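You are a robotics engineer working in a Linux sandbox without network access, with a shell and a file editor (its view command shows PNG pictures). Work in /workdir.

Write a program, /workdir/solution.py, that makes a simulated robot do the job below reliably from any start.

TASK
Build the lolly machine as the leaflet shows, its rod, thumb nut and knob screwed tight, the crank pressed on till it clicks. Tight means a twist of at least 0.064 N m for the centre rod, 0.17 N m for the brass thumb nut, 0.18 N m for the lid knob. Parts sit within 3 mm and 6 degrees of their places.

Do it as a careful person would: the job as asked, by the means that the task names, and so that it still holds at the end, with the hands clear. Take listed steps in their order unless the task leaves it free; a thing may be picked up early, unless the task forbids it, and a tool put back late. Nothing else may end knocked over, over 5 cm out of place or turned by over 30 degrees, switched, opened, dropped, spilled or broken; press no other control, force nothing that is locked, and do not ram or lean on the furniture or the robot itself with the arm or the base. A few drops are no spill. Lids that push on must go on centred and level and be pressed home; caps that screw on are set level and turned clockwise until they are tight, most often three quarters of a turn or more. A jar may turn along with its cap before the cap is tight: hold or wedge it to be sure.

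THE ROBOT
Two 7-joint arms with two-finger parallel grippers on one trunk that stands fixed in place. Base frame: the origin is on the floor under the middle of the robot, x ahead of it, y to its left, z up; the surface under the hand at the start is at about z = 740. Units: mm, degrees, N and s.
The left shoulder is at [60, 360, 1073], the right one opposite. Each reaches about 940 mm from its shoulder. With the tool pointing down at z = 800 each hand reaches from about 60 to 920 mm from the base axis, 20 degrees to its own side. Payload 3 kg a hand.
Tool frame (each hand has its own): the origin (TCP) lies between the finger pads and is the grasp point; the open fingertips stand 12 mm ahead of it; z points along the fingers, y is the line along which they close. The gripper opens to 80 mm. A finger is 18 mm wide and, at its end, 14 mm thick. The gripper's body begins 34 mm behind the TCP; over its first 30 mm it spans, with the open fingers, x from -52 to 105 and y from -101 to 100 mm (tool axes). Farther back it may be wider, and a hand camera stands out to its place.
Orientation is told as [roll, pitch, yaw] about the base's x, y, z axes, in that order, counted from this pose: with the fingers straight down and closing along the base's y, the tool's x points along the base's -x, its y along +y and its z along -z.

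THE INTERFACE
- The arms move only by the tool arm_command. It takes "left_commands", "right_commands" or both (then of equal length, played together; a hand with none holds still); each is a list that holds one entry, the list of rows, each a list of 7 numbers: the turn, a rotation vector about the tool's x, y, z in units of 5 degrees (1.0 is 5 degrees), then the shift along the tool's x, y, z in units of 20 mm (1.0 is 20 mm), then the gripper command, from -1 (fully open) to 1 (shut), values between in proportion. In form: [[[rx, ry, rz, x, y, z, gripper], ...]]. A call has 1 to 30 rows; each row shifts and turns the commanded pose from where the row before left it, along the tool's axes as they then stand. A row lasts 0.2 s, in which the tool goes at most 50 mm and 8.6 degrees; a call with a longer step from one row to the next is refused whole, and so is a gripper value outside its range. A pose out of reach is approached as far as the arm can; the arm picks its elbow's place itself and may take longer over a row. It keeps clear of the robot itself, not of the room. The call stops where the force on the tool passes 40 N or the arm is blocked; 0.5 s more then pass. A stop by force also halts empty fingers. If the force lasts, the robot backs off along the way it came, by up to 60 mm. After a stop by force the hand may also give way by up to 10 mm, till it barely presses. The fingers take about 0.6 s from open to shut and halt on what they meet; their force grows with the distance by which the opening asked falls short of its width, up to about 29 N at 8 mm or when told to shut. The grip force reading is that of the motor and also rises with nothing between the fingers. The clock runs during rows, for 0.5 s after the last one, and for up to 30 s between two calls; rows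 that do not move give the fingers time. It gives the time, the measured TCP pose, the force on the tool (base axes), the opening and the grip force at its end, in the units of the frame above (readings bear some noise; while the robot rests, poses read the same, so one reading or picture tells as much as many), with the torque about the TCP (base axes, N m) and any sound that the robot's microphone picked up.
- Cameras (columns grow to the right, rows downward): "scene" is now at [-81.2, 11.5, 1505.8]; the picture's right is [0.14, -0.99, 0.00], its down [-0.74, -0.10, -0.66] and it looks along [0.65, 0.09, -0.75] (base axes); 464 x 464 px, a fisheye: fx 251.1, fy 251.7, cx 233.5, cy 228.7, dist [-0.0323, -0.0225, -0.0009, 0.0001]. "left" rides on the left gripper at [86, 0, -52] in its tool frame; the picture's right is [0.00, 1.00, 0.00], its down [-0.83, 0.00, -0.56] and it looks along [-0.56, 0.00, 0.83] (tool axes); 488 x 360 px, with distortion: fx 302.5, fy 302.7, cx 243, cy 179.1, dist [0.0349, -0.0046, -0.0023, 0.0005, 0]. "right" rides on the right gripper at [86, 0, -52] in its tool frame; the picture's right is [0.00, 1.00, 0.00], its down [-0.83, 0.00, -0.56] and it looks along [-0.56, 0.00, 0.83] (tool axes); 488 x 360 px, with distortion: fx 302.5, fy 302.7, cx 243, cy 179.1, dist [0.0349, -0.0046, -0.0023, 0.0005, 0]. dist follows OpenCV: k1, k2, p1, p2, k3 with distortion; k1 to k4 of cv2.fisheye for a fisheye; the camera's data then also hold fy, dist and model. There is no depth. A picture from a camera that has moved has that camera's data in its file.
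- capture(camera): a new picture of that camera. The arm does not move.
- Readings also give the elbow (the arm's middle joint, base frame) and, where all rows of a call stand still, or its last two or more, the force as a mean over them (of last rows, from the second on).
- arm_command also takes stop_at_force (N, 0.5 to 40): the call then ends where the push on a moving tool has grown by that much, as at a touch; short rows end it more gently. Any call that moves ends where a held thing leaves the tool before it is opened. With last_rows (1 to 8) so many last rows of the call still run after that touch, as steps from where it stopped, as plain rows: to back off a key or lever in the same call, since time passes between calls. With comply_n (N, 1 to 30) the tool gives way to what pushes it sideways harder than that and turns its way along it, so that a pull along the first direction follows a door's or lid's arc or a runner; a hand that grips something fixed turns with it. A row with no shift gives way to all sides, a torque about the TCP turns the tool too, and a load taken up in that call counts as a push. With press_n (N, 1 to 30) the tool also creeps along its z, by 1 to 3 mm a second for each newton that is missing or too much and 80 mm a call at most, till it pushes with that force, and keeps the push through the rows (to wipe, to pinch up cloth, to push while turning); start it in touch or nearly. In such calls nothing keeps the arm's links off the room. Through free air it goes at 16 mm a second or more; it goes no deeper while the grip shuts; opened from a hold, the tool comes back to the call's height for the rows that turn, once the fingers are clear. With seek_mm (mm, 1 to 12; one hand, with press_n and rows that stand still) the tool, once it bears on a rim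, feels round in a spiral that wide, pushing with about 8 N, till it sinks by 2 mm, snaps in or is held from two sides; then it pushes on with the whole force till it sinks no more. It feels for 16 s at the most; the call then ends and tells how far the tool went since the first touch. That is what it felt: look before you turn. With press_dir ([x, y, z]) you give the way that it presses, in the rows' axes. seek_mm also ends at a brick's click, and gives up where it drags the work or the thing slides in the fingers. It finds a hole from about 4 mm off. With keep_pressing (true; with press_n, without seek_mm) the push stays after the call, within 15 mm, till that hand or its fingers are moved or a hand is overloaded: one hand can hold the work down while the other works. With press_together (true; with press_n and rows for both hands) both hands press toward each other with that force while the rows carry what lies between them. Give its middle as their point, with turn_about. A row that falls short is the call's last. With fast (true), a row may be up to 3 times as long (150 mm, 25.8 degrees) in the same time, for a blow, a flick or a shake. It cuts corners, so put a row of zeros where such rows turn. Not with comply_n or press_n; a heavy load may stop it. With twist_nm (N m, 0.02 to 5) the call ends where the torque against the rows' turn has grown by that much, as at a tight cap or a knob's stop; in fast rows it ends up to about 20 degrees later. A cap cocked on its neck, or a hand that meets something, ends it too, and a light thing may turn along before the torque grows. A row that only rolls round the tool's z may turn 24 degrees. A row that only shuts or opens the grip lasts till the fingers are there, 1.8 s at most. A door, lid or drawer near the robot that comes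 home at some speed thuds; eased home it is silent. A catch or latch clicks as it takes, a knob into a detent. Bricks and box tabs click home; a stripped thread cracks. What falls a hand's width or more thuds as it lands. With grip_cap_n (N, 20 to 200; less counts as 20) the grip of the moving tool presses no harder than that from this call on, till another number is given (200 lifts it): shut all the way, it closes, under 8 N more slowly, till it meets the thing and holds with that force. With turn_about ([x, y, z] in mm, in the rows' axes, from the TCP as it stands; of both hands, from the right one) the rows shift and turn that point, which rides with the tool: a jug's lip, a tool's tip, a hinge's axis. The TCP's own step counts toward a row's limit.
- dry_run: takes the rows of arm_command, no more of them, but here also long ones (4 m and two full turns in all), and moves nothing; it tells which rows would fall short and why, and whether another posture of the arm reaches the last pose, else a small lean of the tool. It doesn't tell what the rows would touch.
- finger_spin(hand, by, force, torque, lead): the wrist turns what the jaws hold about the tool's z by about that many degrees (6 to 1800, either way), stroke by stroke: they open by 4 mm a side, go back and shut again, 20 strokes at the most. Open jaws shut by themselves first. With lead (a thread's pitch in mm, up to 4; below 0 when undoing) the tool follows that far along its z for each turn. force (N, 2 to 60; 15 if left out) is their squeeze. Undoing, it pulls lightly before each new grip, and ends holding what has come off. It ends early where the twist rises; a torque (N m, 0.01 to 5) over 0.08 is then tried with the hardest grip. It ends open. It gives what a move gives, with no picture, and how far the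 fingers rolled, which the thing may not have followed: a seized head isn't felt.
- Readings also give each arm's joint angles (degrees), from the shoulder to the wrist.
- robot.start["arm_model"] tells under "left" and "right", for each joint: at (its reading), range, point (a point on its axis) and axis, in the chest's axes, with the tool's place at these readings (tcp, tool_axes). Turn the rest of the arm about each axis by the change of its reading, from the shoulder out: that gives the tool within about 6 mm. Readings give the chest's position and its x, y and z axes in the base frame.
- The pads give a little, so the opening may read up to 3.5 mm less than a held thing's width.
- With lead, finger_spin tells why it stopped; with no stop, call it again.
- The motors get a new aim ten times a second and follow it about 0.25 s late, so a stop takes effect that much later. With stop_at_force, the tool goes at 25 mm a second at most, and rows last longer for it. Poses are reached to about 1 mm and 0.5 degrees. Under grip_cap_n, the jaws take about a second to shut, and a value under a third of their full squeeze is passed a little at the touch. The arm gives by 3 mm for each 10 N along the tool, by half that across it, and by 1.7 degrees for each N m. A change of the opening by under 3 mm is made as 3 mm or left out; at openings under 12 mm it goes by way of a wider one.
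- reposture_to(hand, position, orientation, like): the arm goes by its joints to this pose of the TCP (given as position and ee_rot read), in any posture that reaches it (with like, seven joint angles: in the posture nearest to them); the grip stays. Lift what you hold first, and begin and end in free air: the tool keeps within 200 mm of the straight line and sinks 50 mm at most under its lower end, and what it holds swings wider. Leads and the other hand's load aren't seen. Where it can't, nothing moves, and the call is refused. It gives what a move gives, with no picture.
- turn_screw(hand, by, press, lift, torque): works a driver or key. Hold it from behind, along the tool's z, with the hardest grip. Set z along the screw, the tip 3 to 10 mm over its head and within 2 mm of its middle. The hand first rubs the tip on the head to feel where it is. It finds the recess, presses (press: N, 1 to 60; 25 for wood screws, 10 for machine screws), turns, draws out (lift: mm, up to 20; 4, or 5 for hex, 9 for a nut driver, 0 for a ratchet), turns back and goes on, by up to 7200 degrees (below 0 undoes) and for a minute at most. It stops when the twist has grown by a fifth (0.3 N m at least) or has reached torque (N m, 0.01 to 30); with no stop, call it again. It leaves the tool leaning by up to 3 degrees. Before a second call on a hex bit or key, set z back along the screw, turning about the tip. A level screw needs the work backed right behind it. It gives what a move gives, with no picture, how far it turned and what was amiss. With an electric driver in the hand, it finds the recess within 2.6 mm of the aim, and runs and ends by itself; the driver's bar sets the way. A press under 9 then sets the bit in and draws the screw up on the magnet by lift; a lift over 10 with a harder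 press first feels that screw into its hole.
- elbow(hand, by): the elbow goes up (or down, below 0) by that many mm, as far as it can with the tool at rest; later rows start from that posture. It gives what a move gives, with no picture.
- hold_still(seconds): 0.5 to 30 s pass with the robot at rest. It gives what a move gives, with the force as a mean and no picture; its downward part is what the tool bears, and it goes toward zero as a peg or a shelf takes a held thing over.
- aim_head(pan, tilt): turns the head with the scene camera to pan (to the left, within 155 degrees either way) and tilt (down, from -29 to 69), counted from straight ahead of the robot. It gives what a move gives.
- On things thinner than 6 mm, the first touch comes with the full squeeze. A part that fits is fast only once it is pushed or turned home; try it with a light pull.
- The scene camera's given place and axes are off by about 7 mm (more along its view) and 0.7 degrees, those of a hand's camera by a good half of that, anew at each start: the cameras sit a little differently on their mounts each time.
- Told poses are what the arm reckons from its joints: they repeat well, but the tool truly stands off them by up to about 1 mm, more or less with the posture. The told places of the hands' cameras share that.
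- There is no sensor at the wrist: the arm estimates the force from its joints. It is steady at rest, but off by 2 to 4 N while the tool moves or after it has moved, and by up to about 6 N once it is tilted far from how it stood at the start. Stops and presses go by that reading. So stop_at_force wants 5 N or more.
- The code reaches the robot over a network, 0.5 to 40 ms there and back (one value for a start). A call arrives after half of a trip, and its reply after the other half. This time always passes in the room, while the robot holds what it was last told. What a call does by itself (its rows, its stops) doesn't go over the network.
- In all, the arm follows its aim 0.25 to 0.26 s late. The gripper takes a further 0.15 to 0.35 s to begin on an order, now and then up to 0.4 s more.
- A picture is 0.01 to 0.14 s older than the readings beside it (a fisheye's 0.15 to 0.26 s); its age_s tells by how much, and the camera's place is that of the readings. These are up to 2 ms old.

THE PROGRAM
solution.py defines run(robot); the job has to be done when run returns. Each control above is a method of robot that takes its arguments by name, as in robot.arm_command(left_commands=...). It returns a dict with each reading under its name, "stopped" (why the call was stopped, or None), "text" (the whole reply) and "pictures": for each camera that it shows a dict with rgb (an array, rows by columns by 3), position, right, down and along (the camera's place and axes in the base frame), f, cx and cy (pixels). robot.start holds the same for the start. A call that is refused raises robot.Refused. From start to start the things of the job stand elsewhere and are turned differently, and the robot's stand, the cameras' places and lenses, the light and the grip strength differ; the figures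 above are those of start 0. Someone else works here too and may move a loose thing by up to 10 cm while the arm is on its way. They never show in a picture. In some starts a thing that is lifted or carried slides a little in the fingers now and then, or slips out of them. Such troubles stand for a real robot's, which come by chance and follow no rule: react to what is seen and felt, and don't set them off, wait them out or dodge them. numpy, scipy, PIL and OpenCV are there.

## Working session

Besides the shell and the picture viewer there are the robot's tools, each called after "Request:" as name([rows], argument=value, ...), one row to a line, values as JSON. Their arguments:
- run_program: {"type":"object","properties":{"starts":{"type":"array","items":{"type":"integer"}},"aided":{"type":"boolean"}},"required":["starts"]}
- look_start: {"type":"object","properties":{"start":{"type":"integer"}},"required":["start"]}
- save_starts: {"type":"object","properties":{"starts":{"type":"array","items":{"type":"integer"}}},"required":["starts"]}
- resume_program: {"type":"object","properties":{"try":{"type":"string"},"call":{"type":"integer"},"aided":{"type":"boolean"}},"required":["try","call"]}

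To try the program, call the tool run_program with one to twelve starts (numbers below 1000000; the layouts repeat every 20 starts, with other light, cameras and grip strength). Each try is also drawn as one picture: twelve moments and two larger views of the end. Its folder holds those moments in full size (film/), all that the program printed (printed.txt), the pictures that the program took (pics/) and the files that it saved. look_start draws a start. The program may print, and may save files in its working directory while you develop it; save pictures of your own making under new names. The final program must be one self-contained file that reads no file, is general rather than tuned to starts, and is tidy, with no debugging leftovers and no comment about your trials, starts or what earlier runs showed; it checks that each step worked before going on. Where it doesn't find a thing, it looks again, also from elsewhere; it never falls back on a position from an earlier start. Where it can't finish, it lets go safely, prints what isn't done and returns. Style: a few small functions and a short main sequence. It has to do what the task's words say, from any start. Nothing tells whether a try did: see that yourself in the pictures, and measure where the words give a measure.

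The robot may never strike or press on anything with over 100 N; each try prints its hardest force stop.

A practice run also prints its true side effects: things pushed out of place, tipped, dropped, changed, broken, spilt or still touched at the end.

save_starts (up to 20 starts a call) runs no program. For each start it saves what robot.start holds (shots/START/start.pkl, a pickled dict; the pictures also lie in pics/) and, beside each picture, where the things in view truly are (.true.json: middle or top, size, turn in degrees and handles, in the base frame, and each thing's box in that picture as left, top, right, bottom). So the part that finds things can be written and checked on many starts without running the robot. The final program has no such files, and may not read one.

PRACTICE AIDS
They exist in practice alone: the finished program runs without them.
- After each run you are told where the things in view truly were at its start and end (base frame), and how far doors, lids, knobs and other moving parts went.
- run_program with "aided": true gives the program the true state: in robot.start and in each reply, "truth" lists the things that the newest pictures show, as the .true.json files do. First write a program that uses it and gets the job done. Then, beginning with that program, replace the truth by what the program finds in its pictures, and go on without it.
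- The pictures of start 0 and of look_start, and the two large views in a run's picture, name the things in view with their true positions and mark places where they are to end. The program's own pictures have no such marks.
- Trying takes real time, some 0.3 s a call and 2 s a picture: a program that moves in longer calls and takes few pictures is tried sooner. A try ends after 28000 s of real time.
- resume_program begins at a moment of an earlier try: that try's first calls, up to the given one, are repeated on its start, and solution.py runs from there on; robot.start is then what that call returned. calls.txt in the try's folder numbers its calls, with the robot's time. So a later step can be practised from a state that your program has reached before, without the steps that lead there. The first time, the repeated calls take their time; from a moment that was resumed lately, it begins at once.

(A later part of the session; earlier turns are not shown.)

```bash
cd /workdir && cat src/d_view.py src/e_arm.py
```

```text
# ---------------------------------------------------------------- pictures and edge fitting

class View:
    """A hand-camera picture with the camera's pose and the triangles that may hide things in it."""

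    def __init__(self, picture, camera, blockers=()):
        self.rgb = picture['rgb']
        self.image = cv2.GaussianBlur(self.rgb.astype(np.float32), (0, 0), 0.6)
        self.focal = np.array([picture['f'], picture['fy']])
        self.centre = np.array([picture['cx'], picture['cy']])
        self.dist = np.array(picture['dist'], float)
        self.camera, self.blockers = camera, list(blockers)
        self.size = np.array(self.rgb.shape[1::-1])

    def seen_from(self, camera):
        """The same picture in another frame, with nothing in the way."""
        twin = copy.copy(self)
        twin.camera, twin.blockers = camera, []
        return twin

    def lens(self, local):
        """Pixels of points that are given in the camera's frame."""
        x, y = np.moveaxis(np.clip(local[..., :2] / np.maximum(local[..., 2:], 1e-3), -1.5, 1.5), -1, 0)
        k1, k2, p1, p2, k3 = self.dist
        rr = x * x + y * y
        scale = 1 + rr * (k1 + rr * (k2 + rr * k3))
        return np.stack([x * scale + 2 * p1 * x * y + p2 * (rr + 2 * x * x),
                         y * scale + p1 * (rr + 2 * y * y) + 2 * p2 * x * y], -1) * self.focal + self.centre

    def project(self, points):
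        return self.lens(carry(inv(self.camera), points))

    def inside(self, pixels, margin=3):
        return ((pixels > margin) & (pixels < self.size - 1 - margin)).all(-1)

    def sample(self, image, pixels):
        return cv2.remap(image, pixels.astype(np.float32), None, cv2.INTER_LINEAR, borderMode=cv2.BORDER_REPLICATE)

    def colours(self):
        """Each pixel's colour class, judged against the table's own colour."""
        red, green, blue = np.moveaxis(np.log(cv2.GaussianBlur(self.image, (0, 0), 1.0) + 8), -1, 0)
        tones = np.stack([red - green, blue - green, (red + green + blue) / 3])
        tan = (abs(tones[0] - 0.14) < 0.17) & (abs(tones[1] + 0.22) < 0.1)
        red, blue, light = tones - np.median(tones[:, tan | ~tan.any()], 1)[:, None, None]
        return np.select([red > 0.5, blue > 0.45, blue < -0.4, light < -0.75, red - blue > 0.22, blue - red > 0.13],
                         [RED, BLUE, YELLOW, BLACK, WOOD, GREY]).astype(np.uint8)

    def colours_without(self, things, low=True):
        """The colour classes on the table top, with the blockers and the given (shape, pose) things blanked out."""
        top = cv2.morphologyEx((self.colours == BARE).astype(np.uint8), cv2.MORPH_OPEN, np.ones((25, 25)))
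        if top.any():
            cv2.fillConvexPoly(top, cv2.convexHull(cv2.findNonZero(top)), 1)
        colours = np.pad(np.where(top | (not low), self.colours, UNSEEN)[1:-1, 1:-1], 1, constant_values=UNSEEN)
        for shape, pose in [*self.blockers, *things]:
            local = carry(inv(self.camera) @ pose, np.r_[shape.hull, shape.points])
            if (local[:, 2] > 20).any():
                hull = cv2.convexHull(self.lens(local[local[:, 2] > 20]).astype(np.int32))
                cv2.fillConvexPoly(colours, hull, UNSEEN)
                cv2.polylines(colours, [hull], True, UNSEEN, 12 if shape is FINGER else 5)
        return colours

    def edge_points(self, shape, pose, blockers=(), most=1000):
        """The visible edge points of a shape, with their pixels and normals; all poses are in the camera's frame."""
        points, tangents, lifted = shape.outline(pose)
        pixels = self.lens(carry(pose, points))
        seen = np.flatnonzero(self.inside(pixels))
        seen = seen[::len(seen) // most + 1]
        seen = seen[~hidden(carry(pose, lifted[seen]), [(shape, pose), *blockers])]
        run = self.lens(carry(pose, points[seen] + 0.1 * tangents[seen])) - pixels[seen]
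        return points[seen], pixels[seen], unit(run[:, ::-1] * (1, -1))

    def edge_match(self, shape, pose, trials, blur=2.0):
        """How well the edges match at each trial pose, of many that look much like `pose`; all in the base frame."""
        to_camera = inv(self.camera)
        points, _, normals = self.edge_points(shape, to_camera @ pose, [(s, to_camera @ p) for s, p in self.blockers], 200)
        if not len(points):
            return np.zeros((len(trials), 0))
        local = to_camera @ trials
        pixels = self.lens((points @ local[:, :3, :3].transpose(0, 2, 1) + local[:, None, :3, 3]).astype(np.float32))
        step = np.linalg.norm(self.sample(self.image, pixels + blur * normals)
                              - self.sample(self.image, pixels - blur * normals), axis=2)
        return step / (step + 30) * self.inside(pixels, 0)

    def contrast(self, pixels, normals, reach):
        """The strength of the picture's edges at half-pixel steps along each normal."""
        steps = np.arange(-2 * reach - 2, 2 * reach + 3) / 2
        line = pixels[:, None] + steps[:, None] * normals[:, None]
        aside = (normals[:, ::-1] * (1, -1))[:, None]
        profile = sum(self.sample(self.image, line + k * aside) for k in (-1.2, 0, 1.2)) / 3
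        return np.linalg.norm(profile[:, 2:] - profile[:, :-2], axis=2), steps[1:-1]

    def nearest_edges(self, pixels, normals, reach):
        """For each point the offset along its normal to the likeliest edge, and a weight from 0 to 1."""
        if not len(pixels):
            return np.zeros(0), np.zeros(0)
        strength, steps = self.contrast(pixels, normals, reach)
        before, here, after = strength[:, :-2], strength[:, 1:-1], strength[:, 2:]
        weight = np.where((here >= before) & (here > after), here ** 2 / (here ** 2 + 7.0 ** 2), 0)
        best = (weight * here ** 0.3 * np.exp(-(steps[1:-1] / reach) ** 2)).argmax(1)
        before, here, after, weight = (v[np.arange(len(best)), best] for v in (before, here, after, weight))
        fraction = np.clip((before - after) / np.minimum(2 * (before - 2 * here + after), -1e-6), -0.5, 0.5)
        return steps[1:-1][best] + fraction / 2, weight


def adjust(scene, spread, reaches=(5, 3, 2, 2)):
    """Least-squares fit of model edges to pictures.

    scene(parameters) lists (view, shape, pose in the camera's frame); spread is each parameter's prior spread
    about 0. Returns the parameters and, for each entry, how well each of its edge points lies on an edge.
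    """
    spread = np.asarray(spread, float)
    values = np.zeros(len(spread))
    for reach in reaches:
        entries = scene(values)
        poses = np.array([[pose for _, _, pose in scene(values + 0.01 * e)] for e in np.eye(len(values))])
        parts = []
        for k, (view, shape, pose) in enumerate(entries):
            blockers = [(s, inv(view.camera) @ p) for s, p in view.blockers]
            blockers += [(s, p) for v, s, p in entries if v is view and p is not pose]
            points, pixels, normals = view.edge_points(shape, pose, blockers)
            local = carry(pose, points)
            gain = np.stack([((view.lens(local + 0.01 * e) - pixels) * normals).sum(1) for e in np.eye(3)], 1)
            lever = gain[:, :, None] * np.c_[points, np.ones(len(points))][:, None]
            slopes = lever.reshape(-1, 12) @ (poses[:, k] - pose)[:, :3].reshape(-1, 12).T * 1e4
            parts.append((*view.nearest_edges(pixels, normals, reach), slopes))
        offset, weight, slopes = map(np.concatenate, zip(*parts))
        step = np.zeros(len(values))
        for width in np.geomspace(reach / 2, reach / 4, 6):
            weighted = slopes.T * weight / (1 + ((slopes @ step - offset) / width) ** 2) ** 2
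            step = np.linalg.solve(weighted @ slopes + np.diag(spread ** -2), weighted @ offset - values / spread ** 2)
        values = values + step
    return values, [w * (abs(s @ step - o) < 0.8) for o, w, s in parts]


def share(hits):
    """The share of edge points that lie on edges, over several pictures."""
    hits = np.concatenate(hits, -1)
    return hits.sum(-1) / (hits.shape[-1] + 10)


def fit(views, shape, pose, spread, reaches=(5, 3, 2, 2), about=None):
    """Refines a shape's pose; spread holds the freedom of three shifts and three turns in the frame `about`."""
    about = pose if about is None else about
    free = np.flatnonzero(spread)

    def moved(values):
        six = np.zeros(6)
        six[free] = values
        return about @ nudge(six) @ inv(about) @ pose

    values, hits = adjust(lambda v: [(view, shape, inv(view.camera) @ moved(v)) for view in views],
                          np.asarray(spread)[free], reaches)
    return moved(values), share(hits)


# ---------------------------------------------------------------- arm geometry

def hand_spheres(opening):
    """The gripper's bulk as (x, y, z, radius) in the tool frame."""
    y = opening / 2
    half = [(0, y + 7, 3, 10), (0, y + 15, -12, 11), (0, y + 19, -28, 12), (0, 16, -58, 23), (0, 48, -58, 23),
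            (0, 80, -58, 23), (0, 25, -85, 32), (0, 72, -82, 31), (0, 62, -135, 34)]
    middle = [(-36, 0, -66, 25), (95, 0, -68, 21), (62, 0, -84, 18), (0, 0, -140, 48), (0, 0, -205, 55)]
    return np.array(half + [(a, -b, c, r) for a, b, c, r in half] + middle, float)


def hand_corners(opening):
    """The points of the gripper and wrist that would meet the table first, in the tool frame."""
    quarter = np.array([(9, opening / 2 + 12, 12), (20, 104, -35), (32, 104, -100), (70, 90, -205)])
    return np.array([(-54, y, -47) for y in (-20, 20)] + [(98, y, -50) for y in (-16, 16)]
                    + [corner * (x, y, 1) for corner in quarter for x in (-1, 1) for y in (-1, 1)])


class Arm:
    """The kinematics of one arm; its methods take many postures or poses at once."""

    def __init__(self, side, start):
        model, chest = start['arm_model'][side], np.array(start['chest position'])
        self.at, self.range = np.array(model['at']), np.array(model['range'])
        self.pivots, self.axes = np.array(model['point']) + chest, unit(np.array(model['axis']))
        self.tool = shift(*(model['tcp'] + chest))
        self.tool[:3, :3] = np.transpose(model['tool_axes'])
        self.outward = np.sign(self.pivots[0, 1])

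    def links(self, joints):
        """How each link has moved from the model's posture."""
        steps = np.tile(np.eye(4), (len(joints), 7, 1, 1))
        turns = ((joints - self.at)[..., None] * self.axes).reshape(-1, 3)
        steps[..., :3, :3] = Rotation.from_rotvec(turns, degrees=True).as_matrix().reshape(-1, 7, 3, 3)
        steps[..., :3, 3] = self.pivots - np.einsum('nkij,kj->nki', steps[..., :3, :3], self.pivots)
        return np.stack(list(itertools.accumulate(np.moveaxis(steps, 1, 0), np.matmul)), 1)

    def postures(self, poses, near=None):
        """Joint angles for tool poses, elbow up or near a posture, and the degrees left to the joints' limits."""
        poses = np.array(poses)
        joints = np.zeros((len(poses), 7)) + ([0, 20, 0, 115, 0, 45, 0] if near is None else near)
        if near is None:
            wrist = poses[:, :3, 3] - 205 * poses[:, :3, 2] - self.pivots[0]
            bearing = np.degrees(np.arctan2(wrist[:, 1], wrist[:, 0]))
            yaw = np.degrees(np.arctan2(-poses[:, 0, 1], poses[:, 1, 1]))
            joints[:, 0], joints[:, 6] = -self.outward * bearing, self.outward * (yaw - bearing)
        for _ in range(14):
            links = self.links(joints)
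            tool = links[:, -1] @ self.tool
            miss = np.c_[(poses - tool)[:, :3, 3] / 300,
                         Rotation.from_matrix(poses[:, :3, :3] @ tool[:, :3, :3].transpose(0, 2, 1)).as_rotvec()]
            axes = np.einsum('nkij,kj->nki', links[..., :3, :3], self.axes)
            pivots = np.einsum('nkij,kj->nki', links[..., :3, :3], self.pivots) + links[..., :3, 3]
            slopes = np.concatenate([np.cross(axes, tool[:, None, :3, 3] - pivots) / 300, axes], -1)
            eased = slopes * np.array([1, 1, 0.15, 1, 1, 1, 1])[:, None]
            step = eased @ np.linalg.solve(slopes.transpose(0, 2, 1) @ eased + 0.002 * np.eye(6), miss[..., None])
            joints += np.degrees(step[..., 0]) / np.maximum(2 * abs(step).max(1), 1)
        if near is None:
            joints = self.range.mean(1) + wrap(joints - self.range.mean(1))
        slack = np.minimum(joints - self.range[:, 0], self.range[:, 1] - joints).min(1)
        return joints, np.where(abs(miss).max(1) < 0.005, np.minimum(slack, joints[:, 3] - 35), -99)

    def spheres(self, joints, opening, load=()):
        """The bulk of forearm, hand and load as (x, y, z, radius) in the base frame."""
        elbow, wrist, inward = self.pivots[3], self.pivots[5], -self.outward * self.axes[5]
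        forearm = np.array([(*(wrist + along * (elbow - wrist) + aside * inward), radius) for along, aside, radius in
                            [(0, 0, 62), (0, 70, 58), (0.3, 55, 62), (0.6, 0, 100), (1, 0, 120)]])
        links = self.links(joints)
        groups = [(links[:, -1] @ self.tool, np.array([*hand_spheres(opening), *load])), (links[:, 4], forearm)]
        return np.concatenate([moved_spheres(poses, local) for poses, local in groups], 1)


def moved_spheres(poses, spheres):
    centres = np.einsum('nij,kj->nki', poses[:, :3, :3], spheres[:, :3]) + poses[:, None, :3, 3]
    return np.concatenate([centres, np.broadcast_to(spheres[:, 3:], (*centres.shape[:2], 1))], -1)
```

```bash
cd /workdir && cat src/f_hand.py src/g_bench.py dev/h.py
```

```text
# ---------------------------------------------------------------- moving a hand

class Trouble(Exception):
    """A step did not go as it should."""


class Hand(Arm):
    """One arm with its gripper and camera, and its latest readings."""

    def __init__(self, robot, side):
        super().__init__(side, robot.start)
        self.robot, self.side = robot, side
        self.read(robot.start)
        self.opening, self.load, self.held = 80, None, None
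        picture = robot.start['pictures'][side]
        camera = shift(*picture['position'])
        camera[:3, :3] = Rotation.from_matrix(np.transpose([picture[k] for k in ('right', 'down', 'along')])).as_matrix()
        self.mount = inv(self.pose) @ camera

    def read(self, reply):
        position, angles, self.joints, self.force, self.torque, self.width = (
            np.array(reply[f'{self.side}_{key}'], float)
            for key in ('position', 'ee_rot', 'joint angles', 'contact_force', 'wrist_torque', 'width'))
        self.pose = shift(*position) @ turn(z=angles[2]) @ turn(y=angles[1]) @ turn(x=angles[0]) @ DOWN
        self.text, self.stopped = reply['text'], reply['stopped']

    def call(self, control, **arguments):
        self.read(getattr(self.robot, control)(**arguments))
        if self.load and (self.width < 1 or 'left the tool' in self.text):
            name, self.load = self.load, None
            raise Trouble(f'the {name} slipped out of the fingers')

    def play(self, steps, **options):
        """Plays steps (three shifts and three turns each, in the tool's axes) until the robot stops them."""
        rows = [[*map(float, (*step[3:] / 5, *step[:3] / 20, 1 - self.opening / 40))] for step in steps]
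        for first in range(0, len(rows), 30):
            self.call('arm_command', **{f'{self.side}_commands': [rows[first:first + 30]]}, **options)
            if self.stopped:
                break
        return self.stopped

    def move(self, *poses, speed=240.0, **options):
        """Goes through the poses, easing in and out, at up to `speed` mm a second. Tells why it stopped, if it did."""
        path = [self.pose, *poses]
        legs = np.linalg.norm([as_six(inv(a) @ b).reshape(2, 3) for a, b in itertools.pairwise(path)], axis=2)
        marks = np.r_[0, np.cumsum((legs / (speed / 5, min(speed / 12, 8.3))).max(1) + 1e-4)]
        count = np.arange(1, int(marks[-1] + min(marks[-1], speed / 100) + 1) + 1)
        pace = np.minimum(np.minimum(count, count[::-1]), 1 + speed / 100)
        stations = between(path, marks, np.r_[0, np.cumsum(pace)] * marks[-1] / pace.sum())
        return self.play([as_six(inv(a) @ b) for a, b in itertools.pairwise(stations)], **options)

    def stay(self, rows=2, **options):
        return self.play(np.zeros((rows, 6)), **options)

    def reach(self, *poses, speed=240.0):
        """Goes through free air."""
        if self.move(*poses, speed=speed) or np.linalg.norm(as_six(inv(self.pose) @ poses[-1])) > 8:
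            raise Trouble(f'the {self.side} hand was held up: {self.stopped or "out of reach"}')

    def settle(self, pose, speed=100.0):
        """Goes through free air and takes out what is left of the error."""
        for _ in range(4):
            self.reach(pose, speed=speed)
            if np.linalg.norm(as_six(inv(self.pose) @ pose)) < 0.4:
                break

    def grip(self, opening):
        self.opening = opening
        self.stay(1)

    def load_spheres(self):
        if not self.load:
            return []
        return [(*point, 4) for point in carry(self.held, SHAPES[self.load].spread_points)]

    def bulk(self):
        return self.spheres(self.joints[None], self.width, self.load_spheres())[0]

    def fingers(self):
        return [turn(z=angle) @ shift(y=self.width / 2) for angle in (0, 180)]

    def look(self):
        self.stay(1)
        picture = self.robot.capture(camera=self.side)['pictures'][self.side]
        return View(picture, self.pose @ self.mount, [(FINGER, self.pose @ finger) for finger in self.fingers()])

    def route(self, goal, height):
        """Poses and postures on the way up to a height, across, and down to the goal; None if out of reach."""
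        rise, fall = (np.linspace(pose, shift(z=max(height - pose[2, 3], 0)) @ pose, 5) for pose in (self.pose, goal))
        rising, rise_slack = self.postures(rise, self.joints)
        falling, fall_slack = self.postures(fall, self.postures([goal])[0][0])
        crossing = np.linspace(rising[-1], falling[-1], 26)[1:-1]
        cross = self.links(crossing)[:, -1] @ self.tool
        cross[:, 2, 3] = np.linspace(rise[-1, 2, 3], fall[-1, 2, 3], 26)[1:-1]
        if min(*rise_slack[1:], *fall_slack) < -5:
            return None
        return np.concatenate([rise[1:], cross, fall[::-1]]), np.concatenate([rising[1:], crossing, falling[::-1]])


# ---------------------------------------------------------------- the bench

def prisms(name, pose):
    """The room that a thing takes, as upright prisms: (pose of the top, half sizes, rounding)."""
    if name in BOXES:
        return [(pose @ shift(x, y, top), (a, b), 0) for x, y, a, b, top in BOXES[name]]
    points, middle = carry(pose, SHAPES[name].points), carry(pose, SHAPES[name].middle)[:2]
    return [(shift(*middle, points[:, 2].max()), (0, 0), np.linalg.norm(points[:, :2] - middle, axis=1).max())]


def gap_to(spheres, obstacles):
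    """The least gap of each set of spheres to the prisms."""
    gap = np.full(len(spheres), 999.0)
    for pose, half, rounding in obstacles:
        local = carry(inv(pose), spheres[..., :3])
        aside = np.maximum(np.linalg.norm(np.maximum(abs(local[..., :2]) - half, 0), axis=-1) - rounding, 0)
        gap = np.minimum(gap, (np.hypot(aside, np.maximum(local[..., 2], 0)) - spheres[..., 3]).min(1))
    return gap


def gap_between(spheres, others):
    """The least gap of each set of spheres to one other set."""
    distance = np.linalg.norm(spheres[:, :, None, :3] - others[:, :3], axis=-1)
    return (distance - spheres[:, :, None, 3] - others[:, 3]).min((1, 2))


class Bench:
    """What is known of the things on the table, and the two hands that work among them."""

    def __init__(self, robot):
        self.hands = [Hand(robot, side) for side in ('left', 'right')]
        self.places, self.built, self.area = {}, [], None

    def other(self, hand):
        return self.hands[hand is self.hands[0]]

    def machine(self):
        body = self.places['body']
        return {'body': body, **{name: body @ SEATS[name] for name in self.built}}

    def things(self, ignore=()):
        things = {**self.places, **(self.machine() if 'body' in self.places else {})}
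        return {name: pose for name, pose in things.items() if name not in ignore}

    def shapes(self, ignore=()):
        return [(SHAPES[name], pose) for name, pose in self.things(ignore).items()]

    def obstacles(self, ignore=()):
        bases = [(shift(*hand.pivots[0]), (0, 0), 110) for hand in self.hands]
        return bases + [prism for name, pose in self.things(ignore).items() for prism in prisms(name, pose)]

    def rate(self, hand, poses, opening, ignore=()):
        """How much room, in mm or degrees, the arm has at each tool pose and on its way down to it."""
        poses = np.array(poses)
        joints, slack = hand.postures(poses)
        slack = np.minimum(slack, hand.postures(shift(z=130) @ poses, joints)[1])
        room = np.minimum(slack, gap_to(hand.spheres(joints, opening), self.obstacles(ignore)))
        return np.minimum(room, 12 + abs(joints[:, 5]))

    def travel(self, hand, goal):
        """Takes a hand to a pose, across at the lowest height that clears everything."""
        other = self.other(hand)
        for height in np.arange(max(min(hand.pose[2, 3], goal[2, 3]), TABLE + 140), TABLE + 520, 30):
            route = hand.route(goal, height)
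            if route:
                spheres = hand.spheres(route[1][3:-4], hand.width, hand.load_spheres())
                gap = np.minimum(gap_to(spheres, self.obstacles()), gap_between(spheres, other.bulk()))
                if gap.min() > min(25, gap[0] - 1, gap[-1] - 1) and gap.min() > 10:
                    hand.reach(*route[0][:-4])
                    return hand.reach(goal, speed=140)
        raise Trouble(f'the {hand.side} hand finds no clear way')

    def park(self, hand):
        rest = tool(330, 600 * hand.outward, TABLE + 300, 20 * hand.outward)
        if np.linalg.norm(hand.pose - rest) > 20:
            self.travel(hand, rest)

    def look_at(self, point, distance, yaws=range(0, 360, 30), tilt=0):
        """A picture of a point, from as near to the given distance as a free hand has room for."""
        options = []
        for hand, extra in itertools.product([hand for hand in self.hands if not hand.load], (0, 40, 80, 160)):
            back = shift(*-carry(hand.mount, (0, 0, distance + extra)))
            poses = [tool(*point, yaw, tilt) @ back for yaw in yaws]
            for pose, room in zip(poses, self.rate(hand, poses, 80)):
                way = np.linalg.norm(as_six(inv(hand.pose) @ pose))
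                options.append((min(room, 22) - extra / 20 - way / 200, hand, pose))
        _, hand, pose = max(options, key=lambda option: option[0])
        self.park(self.other(hand))
        hand.opening = 80
        self.travel(hand, pose)
        return hand.look()

    def free(self, name, poses):
        """The gap that a thing would have to the others at each pose; below 0 where it would leave the area in use."""
        spheres = moved_spheres(poses, np.pad(SHAPES[name].spread_points, ((0, 0), (0, 1))))
        outside = (spheres[..., :2] @ self.area[:, :2].T + self.area[:, 2]).max((1, 2))
        return np.where(outside > 5, -1, gap_to(spheres, self.obstacles([name])))


# ---------------------------------------------------------------- finding things

import pickle,time,os,glob
np.set_printoptions(suppress=True,precision=2,linewidth=200)
NAMES={'lolly machine body':'body','catch dish':'dish','chute plate':'chute','coin mechanism':'coin','crank handle':'crank','centre rod':'rod','feed bowl':'bowl','portion rotor':'rotor','rotor guard':'guard','globe seat':'seat','clear globe':'globe','globe top plate':'plate','brass thumb nut':'nut','domed lid':'lid','lid knob':'knob','timber parts holder':'holder','lolly machine leaflet':'leaflet'}
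DEV=dict(n=0,calls=0,clock=0,truth={},log=open('log.txt','a',buffering=1))
def fmt(v): return str(round(float(v),2)) if isinstance(v,(float,np.floating)) else str(v)
def say(*a): print('[%d %.0fs]'%(DEV['calls'],DEV['clock']),*map(fmt,a),file=DEV['log'])
def debug(what,name,view,items,*info):
    tag=''
    if view is not None:
        DEV['n']+=1; tag='d%03d'%DEV['n']; os.makedirs('dbg',exist_ok=True)
        pickle.dump(dict(pic=dict(rgb=view.rgb,f=view.focal[0],fy=view.focal[1],cx=view.centre[0],cy=view.centre[1],dist=view.dist),camera=view.camera,items=items,what=what,
            blockers=[('finger' if s is FINGER else [k for k in SHAPES if SHAPES[k] is s][0],p) for s,p in view.blockers],truth=dict(DEV['truth'])),open('dbg/'+tag+'.pkl','wb'))
    say(what,name,tag,*info)
class Spy:
    def __init__(s,robot): s.r=robot; s.start=robot.start; s.Refused=robot.Refused
    def __getattr__(s,k):
        def f(**a):
            rep=getattr(s.r,k)(**a); DEV['calls']+=1; DEV['clock']=rep.get('clock',DEV['clock'])
            for t in rep.get('truth') or []: DEV['truth'][NAMES.get(t['name'])]={**t,'call':DEV['calls']}
            extra=[l for l in rep['text'].split('\n') if not l.startswith(('left_','right_','chest','head','clock','left joints','right joints'))]
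            if extra and k!='capture': say('   >',k,' | '.join(extra))
            return rep
        return f
def true_pose(t):
    n=NAMES[t['name']]; c=t['centre']; b=shift(*c)@turn(z=t['yaw'])
    if n=='body': return on_table(*c[:2],t['yaw'])@shift(0,27)
    if n=='chute': return shift(*c[:2],751.7)@turn(z=t['yaw'])@turn(x=16)@shift(0,9,-14)
    if n=='coin': return shift(*c[:2],770.5)@turn(z=t['yaw'])@turn(x=t['tilt']-90)@shift(0,10,-23)
    if n=='crank': return b@turn(x=14)@shift(0,11,0)
    if n=='rod': return shift(*c[:2],746)
    return on_table(*c[:2],t['yaw'])
def tell(bench,*names):
    for n in names:
        t=DEV['truth'].get(n)
        if t: say('TRUTH',n,carry(inv(bench.places['body']),t['centre']),'yaw',wrap(t['yaw']-yaw_of(bench.places['body'])),'tilt',t['tilt'],np.array(t['foot_top_z'])-740,'@',t['call'])
def begin(robot,state=None):
    robot=Spy(robot)
    if state:
        S=pickle.load(open(glob.glob('/workdir/runs/'+state.replace('#',os.getcwd().split('start')[-1]))[0],'rb')); robot.start={**S['start'],**{k:v for k,v in robot.start.items() if k not in('pictures','arm_model')}}; DEV['start']=S['start']
        bench=Bench(robot); bench.places,bench.built=S['places'],S['built']; DEV['calls']=S['calls']
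        for h,d in zip(bench.hands,S['hands']): h.__dict__.update(d)
        return bench
    DEV['start']=robot.start; bench=Bench(robot)
    k=int(os.getcwd().split('start')[-1])%20
    views={h:survey(bench,h) for h in bench.hands[::-1]}
    for h in views: centre_camera(h,views[h])
    bench.places={n:true_pose(t) for n,t in pickle.load(open('/workdir/tmp/layouts.pkl','rb'))[k].items()}
    calibrate(bench,views); save(bench,'survey')
    return bench
def save(bench,tag):
    bench.hands[0].call('hold_still',seconds=0.5)
    pickle.dump(dict(start=DEV['start'],places=bench.places,built=bench.built,calls=DEV['calls'],hands=[{k:h.__dict__[k] for k in('mount','opening','load','held')} for h in bench.hands]),open(tag+'.pkl','wb'))
    say('SAVED',tag)
def snap(hand,what='snap',items=()):
    debug(what,'',hand.look(),list(items))
```

```bash
cd /workdir && cat src/h_locate.py src/i_find.py src/j_plan.py
```

```text
def resting(name, lean):
    """The pose of a thing that lies on the floor of its frame, turned by `lean`, with its middle over the origin."""
    shape = SHAPES[name]
    return shift(*-carry(lean, shape.middle)[:2], -carry(lean, shape.hull)[:, 2].min()) @ lean


def upright(name):
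    return resting(name, turn(x={'chute': 16, 'crank': 14, 'coin': 25}.get(name, 0)))


@functools.cache
def leans_of(name):
    """The ways in which a part can come to rest, from upright to the farthest from it."""
    shape, leans = SHAPES[name], {}
    around = shape.hull - shape.scatter(3000).mean(0)
    for up in -ConvexHull(shape.hull).equations[:, :3]:
        heights = -(unit(up + 0.02 * grid(*[(0, -1, 1)] * 3)[:, :3, 3]) @ around.T).min(1)
        roll = np.degrees(np.arcsin(up[0])) if name in KEYED else 0
        pitch = np.degrees(np.arctan2(up[1], up[2]) if name in KEYED else np.arccos(np.clip(up[2], -1, 1)))
        if heights.min() > heights[0] - 0.03 and (up[2] > -0.01 or name not in REVERSIBLE):
            lean = resting(name, turn(y=-roll) @ turn(x=pitch))
            if all(lean[2, :3] @ other[2, :3] < 0.985 for other in leans.values()):
                leans[abs(roll) > 12, abs(pitch - 16), roll] = lean
    return [upright(name)] + [leans[key] for key in sorted(leans)[1:]]


def has_heading(name, pose):
    return name in KEYED or abs(pose[2, 2]) < 0.99


def centre(name, pose):
    return carry(pose, SHAPES[name].middle)


@functools.cache
def colour_probes(name, up):
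    """Points on the top of a thing that lies with the given side up, and as many just around it."""
    shape, up = SHAPES[name], unit(np.array(up))
    count, margin = int(30 + shape.radius / 2), min(0.3 * shape.radius, 40)
    top = shape.scatter(8 * count, up)
    around = top + margin * unit(np.cross(np.random.default_rng(1).normal(size=top.shape), up))
    outward = ((around - top) * (top - shape.middle)).sum(1) > 0
    apart = np.linalg.norm(np.cross(around[:, None] - top, up), axis=2).min(1) * outward
    return np.r_[top[:count], around[np.argsort(-apart)[:count]]]


def colour_maps(bench, views, name):
    others = bench.shapes([name, *{'holder': SLOTS, 'body': bench.built}.get(name, ())])
    return [(view, view.colours_without(others, name != 'leaflet')) for view in views]


def colour_counts(maps, name, poses):
    """For poses with the same side up: how many probes show the thing's colour and how many don't, on it and around it."""
    probes = colour_probes(name, tuple(poses[0, 2, :3].round(1)))
    points = probes @ poses[:, :3, :3].transpose(0, 2, 1) + poses[:, None, :3, 3]
    own, other = np.zeros((2, len(poses), 2))
    for view, colours in maps:
        column, row = np.moveaxis(np.clip(view.project(points) + 0.5, 0, view.size - 1).astype(int), -1, 0)
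        seen = colours[row, column].reshape(len(poses), 2, -1)
        own += (seen == COLOURS[name]).sum(2)
        other += 0.7 * (seen == BARE).sum(2) + 0.3 * ((seen != UNSEEN) & (seen != COLOURS[name])).sum(2)
    return own, other


def colour_match(maps, name, poses):
    own, other = colour_counts(maps, name, poses)
    return own[:, 0] / (own + other + 5)[:, 0] - (own[:, 1] + 3) / (own + other + 3)[:, 1]


def likely_poses(maps, name, leans):
    """Rough poses on the table, all unlike each other, where a thing's colour and size fit best."""
    shape, kernel = SHAPES[name], np.ones((7, 7))
    step = min(shape.radius / 4, 20)
    cells = np.stack(np.meshgrid(np.arange(150, 1100, step), span(700, step), TABLE + centre(name, leans[0])[2]), -1)[:, :, 0]
    votes = np.zeros(cells.shape[:2])
    for view, colours in maps:
        seen = cv2.remap(colours, view.project(cells).astype(np.float32), None, cv2.INTER_NEAREST, borderValue=UNSEEN)
        votes += cv2.dilate(1.0 * (seen == COLOURS[name]), kernel) - cv2.erode(1.0 * (seen == BARE), kernel)
    cells = cells[votes > (-1 if name == 'leaflet' else 0)]
    if not len(cells):
        return []
    spots = np.tile(shift(z=TABLE), (len(cells), 1, 1))
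    spots[:, :2, 3] = cells[:, :2]
    yaws = span(40, 20) - 90 if name == 'leaflet' else range(0, 360, 20)
    groups = [spots @ turn(z=yaw) @ lean for lean in leans for yaw in (yaws if has_heading(name, lean) else [0])]
    match, found = np.concatenate([colour_match(maps, name, group) for group in groups]), []
    poses = np.concatenate(groups)[np.argsort(-match)[:(match > max(0.1, match.max() - 0.25)).sum()]]
    probes = np.c_[shape.middle + shape.radius * np.eye(3), np.ones(3)].T
    while len(poses) and len(found) < 4 * len(groups) ** 0.5:
        found.append(poses[0])
        poses = poses[np.linalg.norm((poses - poses[0]) @ probes, axis=1).max(1) > 0.3 * shape.radius]
    return found


def snap_to_edges(views, name, pose, scale):
    """The best (match, pose) among poses on the table around a rough one."""
    about, reach = shift(*centre(name, pose)), scale * min(SHAPES[name].radius / 4, 20)
    yaws = scale * span(10, 5) if has_heading(name, pose) else [0]
    trials = about @ grid(*[span(reach, reach / 3)] * 2, [0], [0], [0], yaws) @ inv(about) @ pose
    blurs = [max(1.5, reach / 4 * view.focal[0] / np.linalg.norm((view.camera - about)[:3, 3])) for view in views]
    match = share([view.edge_match(SHAPES[name], pose, trials, blur) for view, blur in zip(views, blurs)])
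    return match.max(), trials[match.argmax()]


def locate(bench, views, name, leans):
    """The best (score, pose) of a thing on the table; a score over 1 leaves no doubt."""
    maps = colour_maps(bench, views, name)
    rough = [snap_to_edges(views, name, pose, 1) for pose in likely_poses(maps, name, leans)]
    rough.sort(key=lambda entry: -entry[0] - colour_match(maps, name, entry[1][None])[0])
    found = [(0, None)]
    for _, pose in rough[:4 + len(leans)]:
        for scale in 1, 1 / 3:
            pose = snap_to_edges(views, name, pose, scale)[1]
        spread = (3, 3, 0.1, 0, 0, 4 * has_heading(name, pose))
        pose, edges = fit(views, SHAPES[name], pose, spread, (4, 3, 2, 2), shift(*centre(name, pose)))
        found.append((edges + colour_match(maps, name, pose[None])[0], pose))
    return max(found, key=lambda entry: entry[0])


def gone(bench, view):
    """The things that the picture should show and doesn't."""
    names = []
    for name, pose in bench.places.items():
        if name != 'leaflet' and not in_holder(bench, name) and view.inside(view.project(centre(name, pose))):
            own, other = (count[0, 0] for count in colour_counts(colour_maps(bench, [view], name), name, pose[None]))
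            if other > 14 + 2 * own:
                names.append(name)
    return names


def survey(bench, hand):
    """Pictures of the hand's half of the table."""
    bench.park(bench.other(hand))
    hand.opening, views = 80, []
    for x, y in (400, 400), (400, 130), (620, 130), (720, 265), (620, 400):
        bench.travel(hand, tool(x, y * hand.outward, TABLE + 340, tilt=15 * (x < 700)))
        views.append(hand.look())
    return views


def shift_mount(hand, views, change):
    hand.mount = hand.mount @ change
    for view in views:
        view.camera = view.camera @ change


def centre_camera(hand, views):
    """Finds roughly where a camera truly sits, from where it sees the finger pads."""
    trials, told = grid(span(10, 0.8), span(10, 0.8), span(18, 2)), inv(hand.mount)
    match = share([view.seen_from(np.eye(4)).edge_match(pad_edges(hand.width), told, trials @ told) for view in views])
    shift_mount(hand, views, inv(trials[match.argmax()]))


def calibrate(bench, views):
    """Fits both cameras' mounts and the places of the bold parts to all the survey pictures at once."""
    names = [name for name in bench.places if COLOURS[name] not in (GREY, WOOD) and name not in SLOTS or name == 'plate']
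    parts = [(h, n, view) for h, hand in enumerate(bench.hands) for view in views[hand] for n, name in enumerate(names)
             if view.inside(view.project(bench.places[name][:3, 3]), 10)]
    pads = [(h, view.seen_from(hand.mount), pad_edges(hand.width)) for h, hand in enumerate(bench.hands) for view in views[hand]]

    def place(values, n):
        x, y, yaw = values[18 + 3 * n:21 + 3 * n]
        return bench.places[names[n]] @ shift(x, y) @ turn(z=yaw)

    def scene(values):
        undo, places = [inv(nudge(six)) for six in values[:12].reshape(2, 6)], [place(values, n) for n in range(len(names))]
        return [(view, SHAPES[names[n]], undo[h] @ inv(view.camera) @ shift(*values[12 + 3 * h:15 + 3 * h]) @ places[n])
                for h, n, view in parts] + [(view, wire, undo[h] @ inv(view.camera)) for h, view, wire in pads]

    values, _ = adjust(scene, [2, 2, 2, 0.4, 0.4, 0.4] * 2 + [0.3] * 6 + [3, 3, 1] * len(names), (6, 4, 3, 2, 2))
    debug('calibrated', '', None, None, values[:18])
    bench.places.update({name: place(values, n) for n, name in enumerate(names)})
    for hand, six in zip(bench.hands, values[:12].reshape(2, 6)):
        shift_mount(hand, views[hand], nudge(six))


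def note(bench, name, pose):
    """Records where a thing is; what stands in the holder goes with it."""
    if name == 'holder':
        for part, slot in SLOTS.items():
            if 'holder' not in bench.places or in_holder(bench, part):
                bench.places[part] = pose @ slot
    bench.places[name] = pose


def in_holder(bench, name):
    return name in SLOTS and name in bench.places and np.allclose(bench.places[name], bench.places['holder'] @ SLOTS[name], atol=5)


def search(bench, name, near, leans):
    """Looks for a thing from above, first near a point and then all over, and makes sure of it from close by."""
    spots = [(x, y, TABLE) for x in (380, 560, 740) for y in (-420, -140, 140, 420)]
    for spot in [(*near[:2], TABLE), *sorted(spots, key=lambda spot: np.hypot(*(spot - near)[:2]))]:
        views = [bench.look_at(spot, 380, tilt=20)]
        score, pose = locate(bench, views, name, leans)
        debug('search', name, views[0], [(name, pose)] * (pose is not None), score)
        if score > 0.55:
            distance = 130 + 2 * SHAPES[name].radius
            views += [bench.look_at(centre(name, pose), distance, span(60, 30) + side, 5) for side in (-75, 75)]
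            score, pose = locate(bench, views, name, leans)
            for view in views[1:]: debug('closer', name, view, [(name, pose)] * (pose is not None), score)
            if score > 0.85:
                return note(bench, name, pose)
    raise Trouble(f'the {name} is nowhere to be seen')


def find_things(bench):
    views = {hand: survey(bench, hand) for hand in bench.hands[::-1]}
    for hand in views:
        centre_camera(hand, views[hand])
    doubts = {}
    for names in (('leaflet', 'body', 'rotor', 'guard', 'seat', 'plate', 'knob'),
                  ('holder', 'bowl', 'lid', 'globe', 'dish', 'chute', 'crank', 'nut')):
        for name in names:
            score, pose = locate(bench, sum(views.values(), []), name, [upright(name)])
            debug('found', name, None, [(name, pose)], score)
            if score > 0.55:
                note(bench, name, pose)
            if score < 1:
                doubts[name] = centre(name, pose) if score else np.array([560, 0, TABLE])
        calibrate(bench, views)
    for name, near in doubts.items():
        search(bench, name, near, [upright(name)])
    corners = np.concatenate([carry(pose, shape.hull)[:, :2] for shape, pose in bench.shapes()])
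    bench.area = ConvexHull(corners).equations


# ---------------------------------------------------------------- planning

Plan = collections.namedtuple('Plan', 'take put hand grip place goal')


def turns_of(name):
    """The turns about its own upright that leave a part looking the same."""
    return np.array([turn(z=yaw) for yaw in range(0, 360, 360 if name in KEYED else 15)])


def brace_poses():
    """Tool poses in the body's frame with the shut fingertips just behind it, opposite the crank shaft."""
    poses = []
    for roll, (yaw, tilt) in itertools.product(span(50, 12.5), [(-90, -12), (-90, -25), (-90, -38), (90, 50)]):
        pose = turn(y=roll) @ tool(yaw=yaw, tilt=tilt)
        poses.append(shift(0, 42, 76) @ pose @ shift(-8.7 * np.sign(tilt), 0, -12))
    return np.array(poses)


def plan_brace(bench, hand, pressing):
    """The room and the pose for the other hand to back the body while `hand` is at the pose `pressing`."""
    other, poses = bench.other(hand), bench.places['body'] @ brace_poses()
    apart = gap_between(other.spheres(other.postures(poses)[0], 0), hand.spheres(hand.postures([pressing])[0], 40)[0])
    room = np.minimum(bench.rate(other, poses, 0, bench.machine()), apart)
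    return room.max(), poses[room.argmax()]


def opening_for(grip):
    return min(grip.width + 12, 80)


def rate_taking(bench, hand, name, grip, places):
    return bench.rate(hand, places @ grip.pose, opening_for(grip), [name, 'holder' if in_holder(bench, name) else name])


def plan_carry(bench, name, grips, goals, braced=False):
    """The roomiest way to take a part and hold it at one of the goals."""
    options, place = [], bench.places[name]
    places = place[None] if has_heading(name, place) else place @ turns_of(name)
    near = 'body' in bench.places and np.linalg.norm((goals[0] - bench.places['body'])[:2, 3]) < 100
    for hand, grip in itertools.product(bench.hands, grips):
        take = rate_taking(bench, hand, name, grip, places)
        put = bench.rate(hand, goals @ grip.pose, opening_for(grip), [name, *(bench.machine() if near else ())])
        if braced:
            put = np.minimum(put, plan_brace(bench, hand, goals[0] @ grip.pose)[0])
        options.append(Plan(take.max(), put.max(), hand, grip, places[take.argmax()], goals[put.argmax()]))
    return max(options, key=lambda plan: min(max(plan.take, -8) + 12, plan.put) + 0.01 * plan.put)


def plan_fitting(bench, name):
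    turns = grid([0], [0], [0], [0], [0], (0, -8, 8, -16, 16)) if name == 'dish' else turns_of(name)
    return plan_carry(bench, name, GRIPS[name], bench.places['body'] @ SEATS[name] @ turns, name == 'crank')


def pinches(name, poses):
    """Grips whose pads meet opposite faces of a part, with the hand clear of the table at each of the part's poses."""
    points, up, grips = SHAPES[name].scatter(2500), poses[0][2, :3], []
    axes = np.eye(3) if name in KEYED else [unit(np.cross(up + (0, 1e-4, 0), UP))]
    for axis, sign, tilt in itertools.product([axis for axis in axes if abs(axis @ up) < 0.5], (1, -1), range(-40, 66, 5)):
        frame = np.eye(4)
        frame[:3, :3] = Rotation.align_vectors([sign * axis, up], np.eye(3)[1:], [1e4, 1])[0].as_matrix()
        frame = frame @ tool(tilt=tilt)
        local = carry(inv(frame), points)
        spots = local[:400] + np.random.default_rng(0).uniform(-7, 7, (400, 3))
        spots[:, 1], corners = local[:, 1].mean(), hand_corners(min(np.ptp(local[:, 1]) + 12, 80))
        heights = [carry(pose @ frame, spots[:, None] + corners)[..., 2].min(1) for pose in poses]
        spots = spots[np.min(heights, 0) > TABLE + 2]
        x, y, z = abs(local[:, 0] - spots[:, :1]), local[:, 1], local[:, 2] - spots[:, 2:]
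        swept, pad = (x < 11) & (z < 14), (x < 7) & (abs(z - 2) < 7)
        high, low = np.where(swept, y, -99).max(1), np.where(swept, y, 99).min(1)
        touch = np.minimum((pad & (y > high[:, None] - 0.6)).sum(1), (pad & (y < low[:, None] + 0.6)).sum(1))
        touch = touch * (high - low < 72) * (z.min(1) > -33)
        if touch.max(initial=0) > 4:
            k = touch.argmax()
            grips.append((touch[k], Grip(frame @ shift(spots[k, 0], (high + low)[k] / 2, spots[k, 2]), (high - low)[k])))
    return [grip for touch, grip in grips if touch > 0.6 * max(touch for touch, _ in grips)]


def free_places(bench, name, lean):
    """Poses for a part on roomy spots of the table, from which it can be taken up to be fitted."""
    spots = grid(np.arange(400, 700, 25), span(425, 25), [TABLE + 1.5])
    away = [np.linalg.norm((spots - bench.places[thing])[:, :2, 3], axis=1) for thing in ('body', name)]
    merit = np.minimum(bench.free(name, spots @ lean), 50) + np.minimum(away[0], 220) / 4 - away[1] / 20
    yaws = grid([0], [0], [0], [0], [0], range(0, 360, 30))
    spots = (spots[np.argsort(-merit)[:12:2], None] @ yaws).reshape(-1, 4, 4)
    room = np.max([rate_taking(bench, hand, name, grip, spots @ upright(name))
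                   for hand, grip in itertools.product(bench.hands, GRIPS[name])], 0)
    return spots[room > min(room.max() - 5, 15)] @ lean


def plan_setting(bench, name):
    """A way to put a part on a free spot with one hand: upright, or else lying so that it can be righted next."""
    place, leans = bench.places[name], leans_of(name)
    present = np.argmax([lean[2, :3] @ place[2, :3] for lean in leans])
    for lean, short in itertools.product(leans[:max(present, 1) if name in KEYED else 1], (0, 12, 22)):
        lean = resting(name, lean @ turn(*short * unit(np.cross(place[2, :3], lean[2, :3]))))
        grips = pinches(name, [place, shift(z=TABLE + 1.5) @ lean])
        plan = grips and plan_carry(bench, name, grips, free_places(bench, name, lean))
        if plan and min(plan.take, plan.put) > 0:
            return plan
    return None


def rehearse(bench, site, enough):
    """How cramped the steps would be with the machine at a site; it stops counting at `enough`."""
    trial, lack, rooms = copy.copy(bench), 0, []
    trial.places, trial.built = {**bench.places, 'body': site}, []
    if site is not bench.places['body']:
        lack = 25 + max(15 - min(plan_carry(bench, 'body', GRIPS['body'], site[None])[:2]), 0) ** 2
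    for name in SEATS:
        plan = plan_fitting(trial, name)
        rooms.append(plan[:2])
        lack += max(20 - plan.put, 0) ** 2 + np.clip(6 - plan.take, 0, 8) ** 2
        if lack > enough:
            break
        trial.built.append(name)
        del trial.places[name]
    debug('rehearse', '', None, None, site[:2, 3], yaw_of(site), np.array(rooms).round())
    return lack


def choose_site(bench):
    """Where to build: where the body stands, if the arms can work there, or else on a free spot close by."""
    body = bench.places['body']
    sites = grid(np.arange(440, 700, 15), span(240, 15), [TABLE], [0], [0], np.arange(-210, 31, 15))
    gaps = bench.free('body', sites)
    sites, gaps = sites[gaps > 8], gaps[gaps > 8]
    fronts = [sites @ SEATS[name] @ GRIPS[name][0].pose for name in ('dish', 'crank')]
    rooms = [gap_to(moved_spheres(poses, hand_spheres(54)), bench.obstacles(['body', 'dish'])) for poses in fronts]
    yaws = np.array([yaw_of(site) for site in sites])
    way = np.linalg.norm((sites - body)[:, :2, 3], axis=1) / 40
    cost = way - np.minimum(gaps, 20) / 2 - np.minimum(np.min(rooms, 0), 22) + abs(abs(wrap(yaws + 90)) - 45) / 10
    best = rehearse(bench, body, np.inf), body
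    for _ in range(40):
        if best[0] < 35 or not np.isfinite(cost).any():
            break
        k = cost.argmin()
        best = min(best, (rehearse(bench, sites[k], best[0]), sites[k]), key=lambda entry: entry[0])
        cost[(np.linalg.norm((sites - sites[k])[:, :2, 3], axis=1) < 40) & (yaws == yaws[k])] = np.inf
    return best[1]


# ---------------------------------------------------------------- handling parts
```

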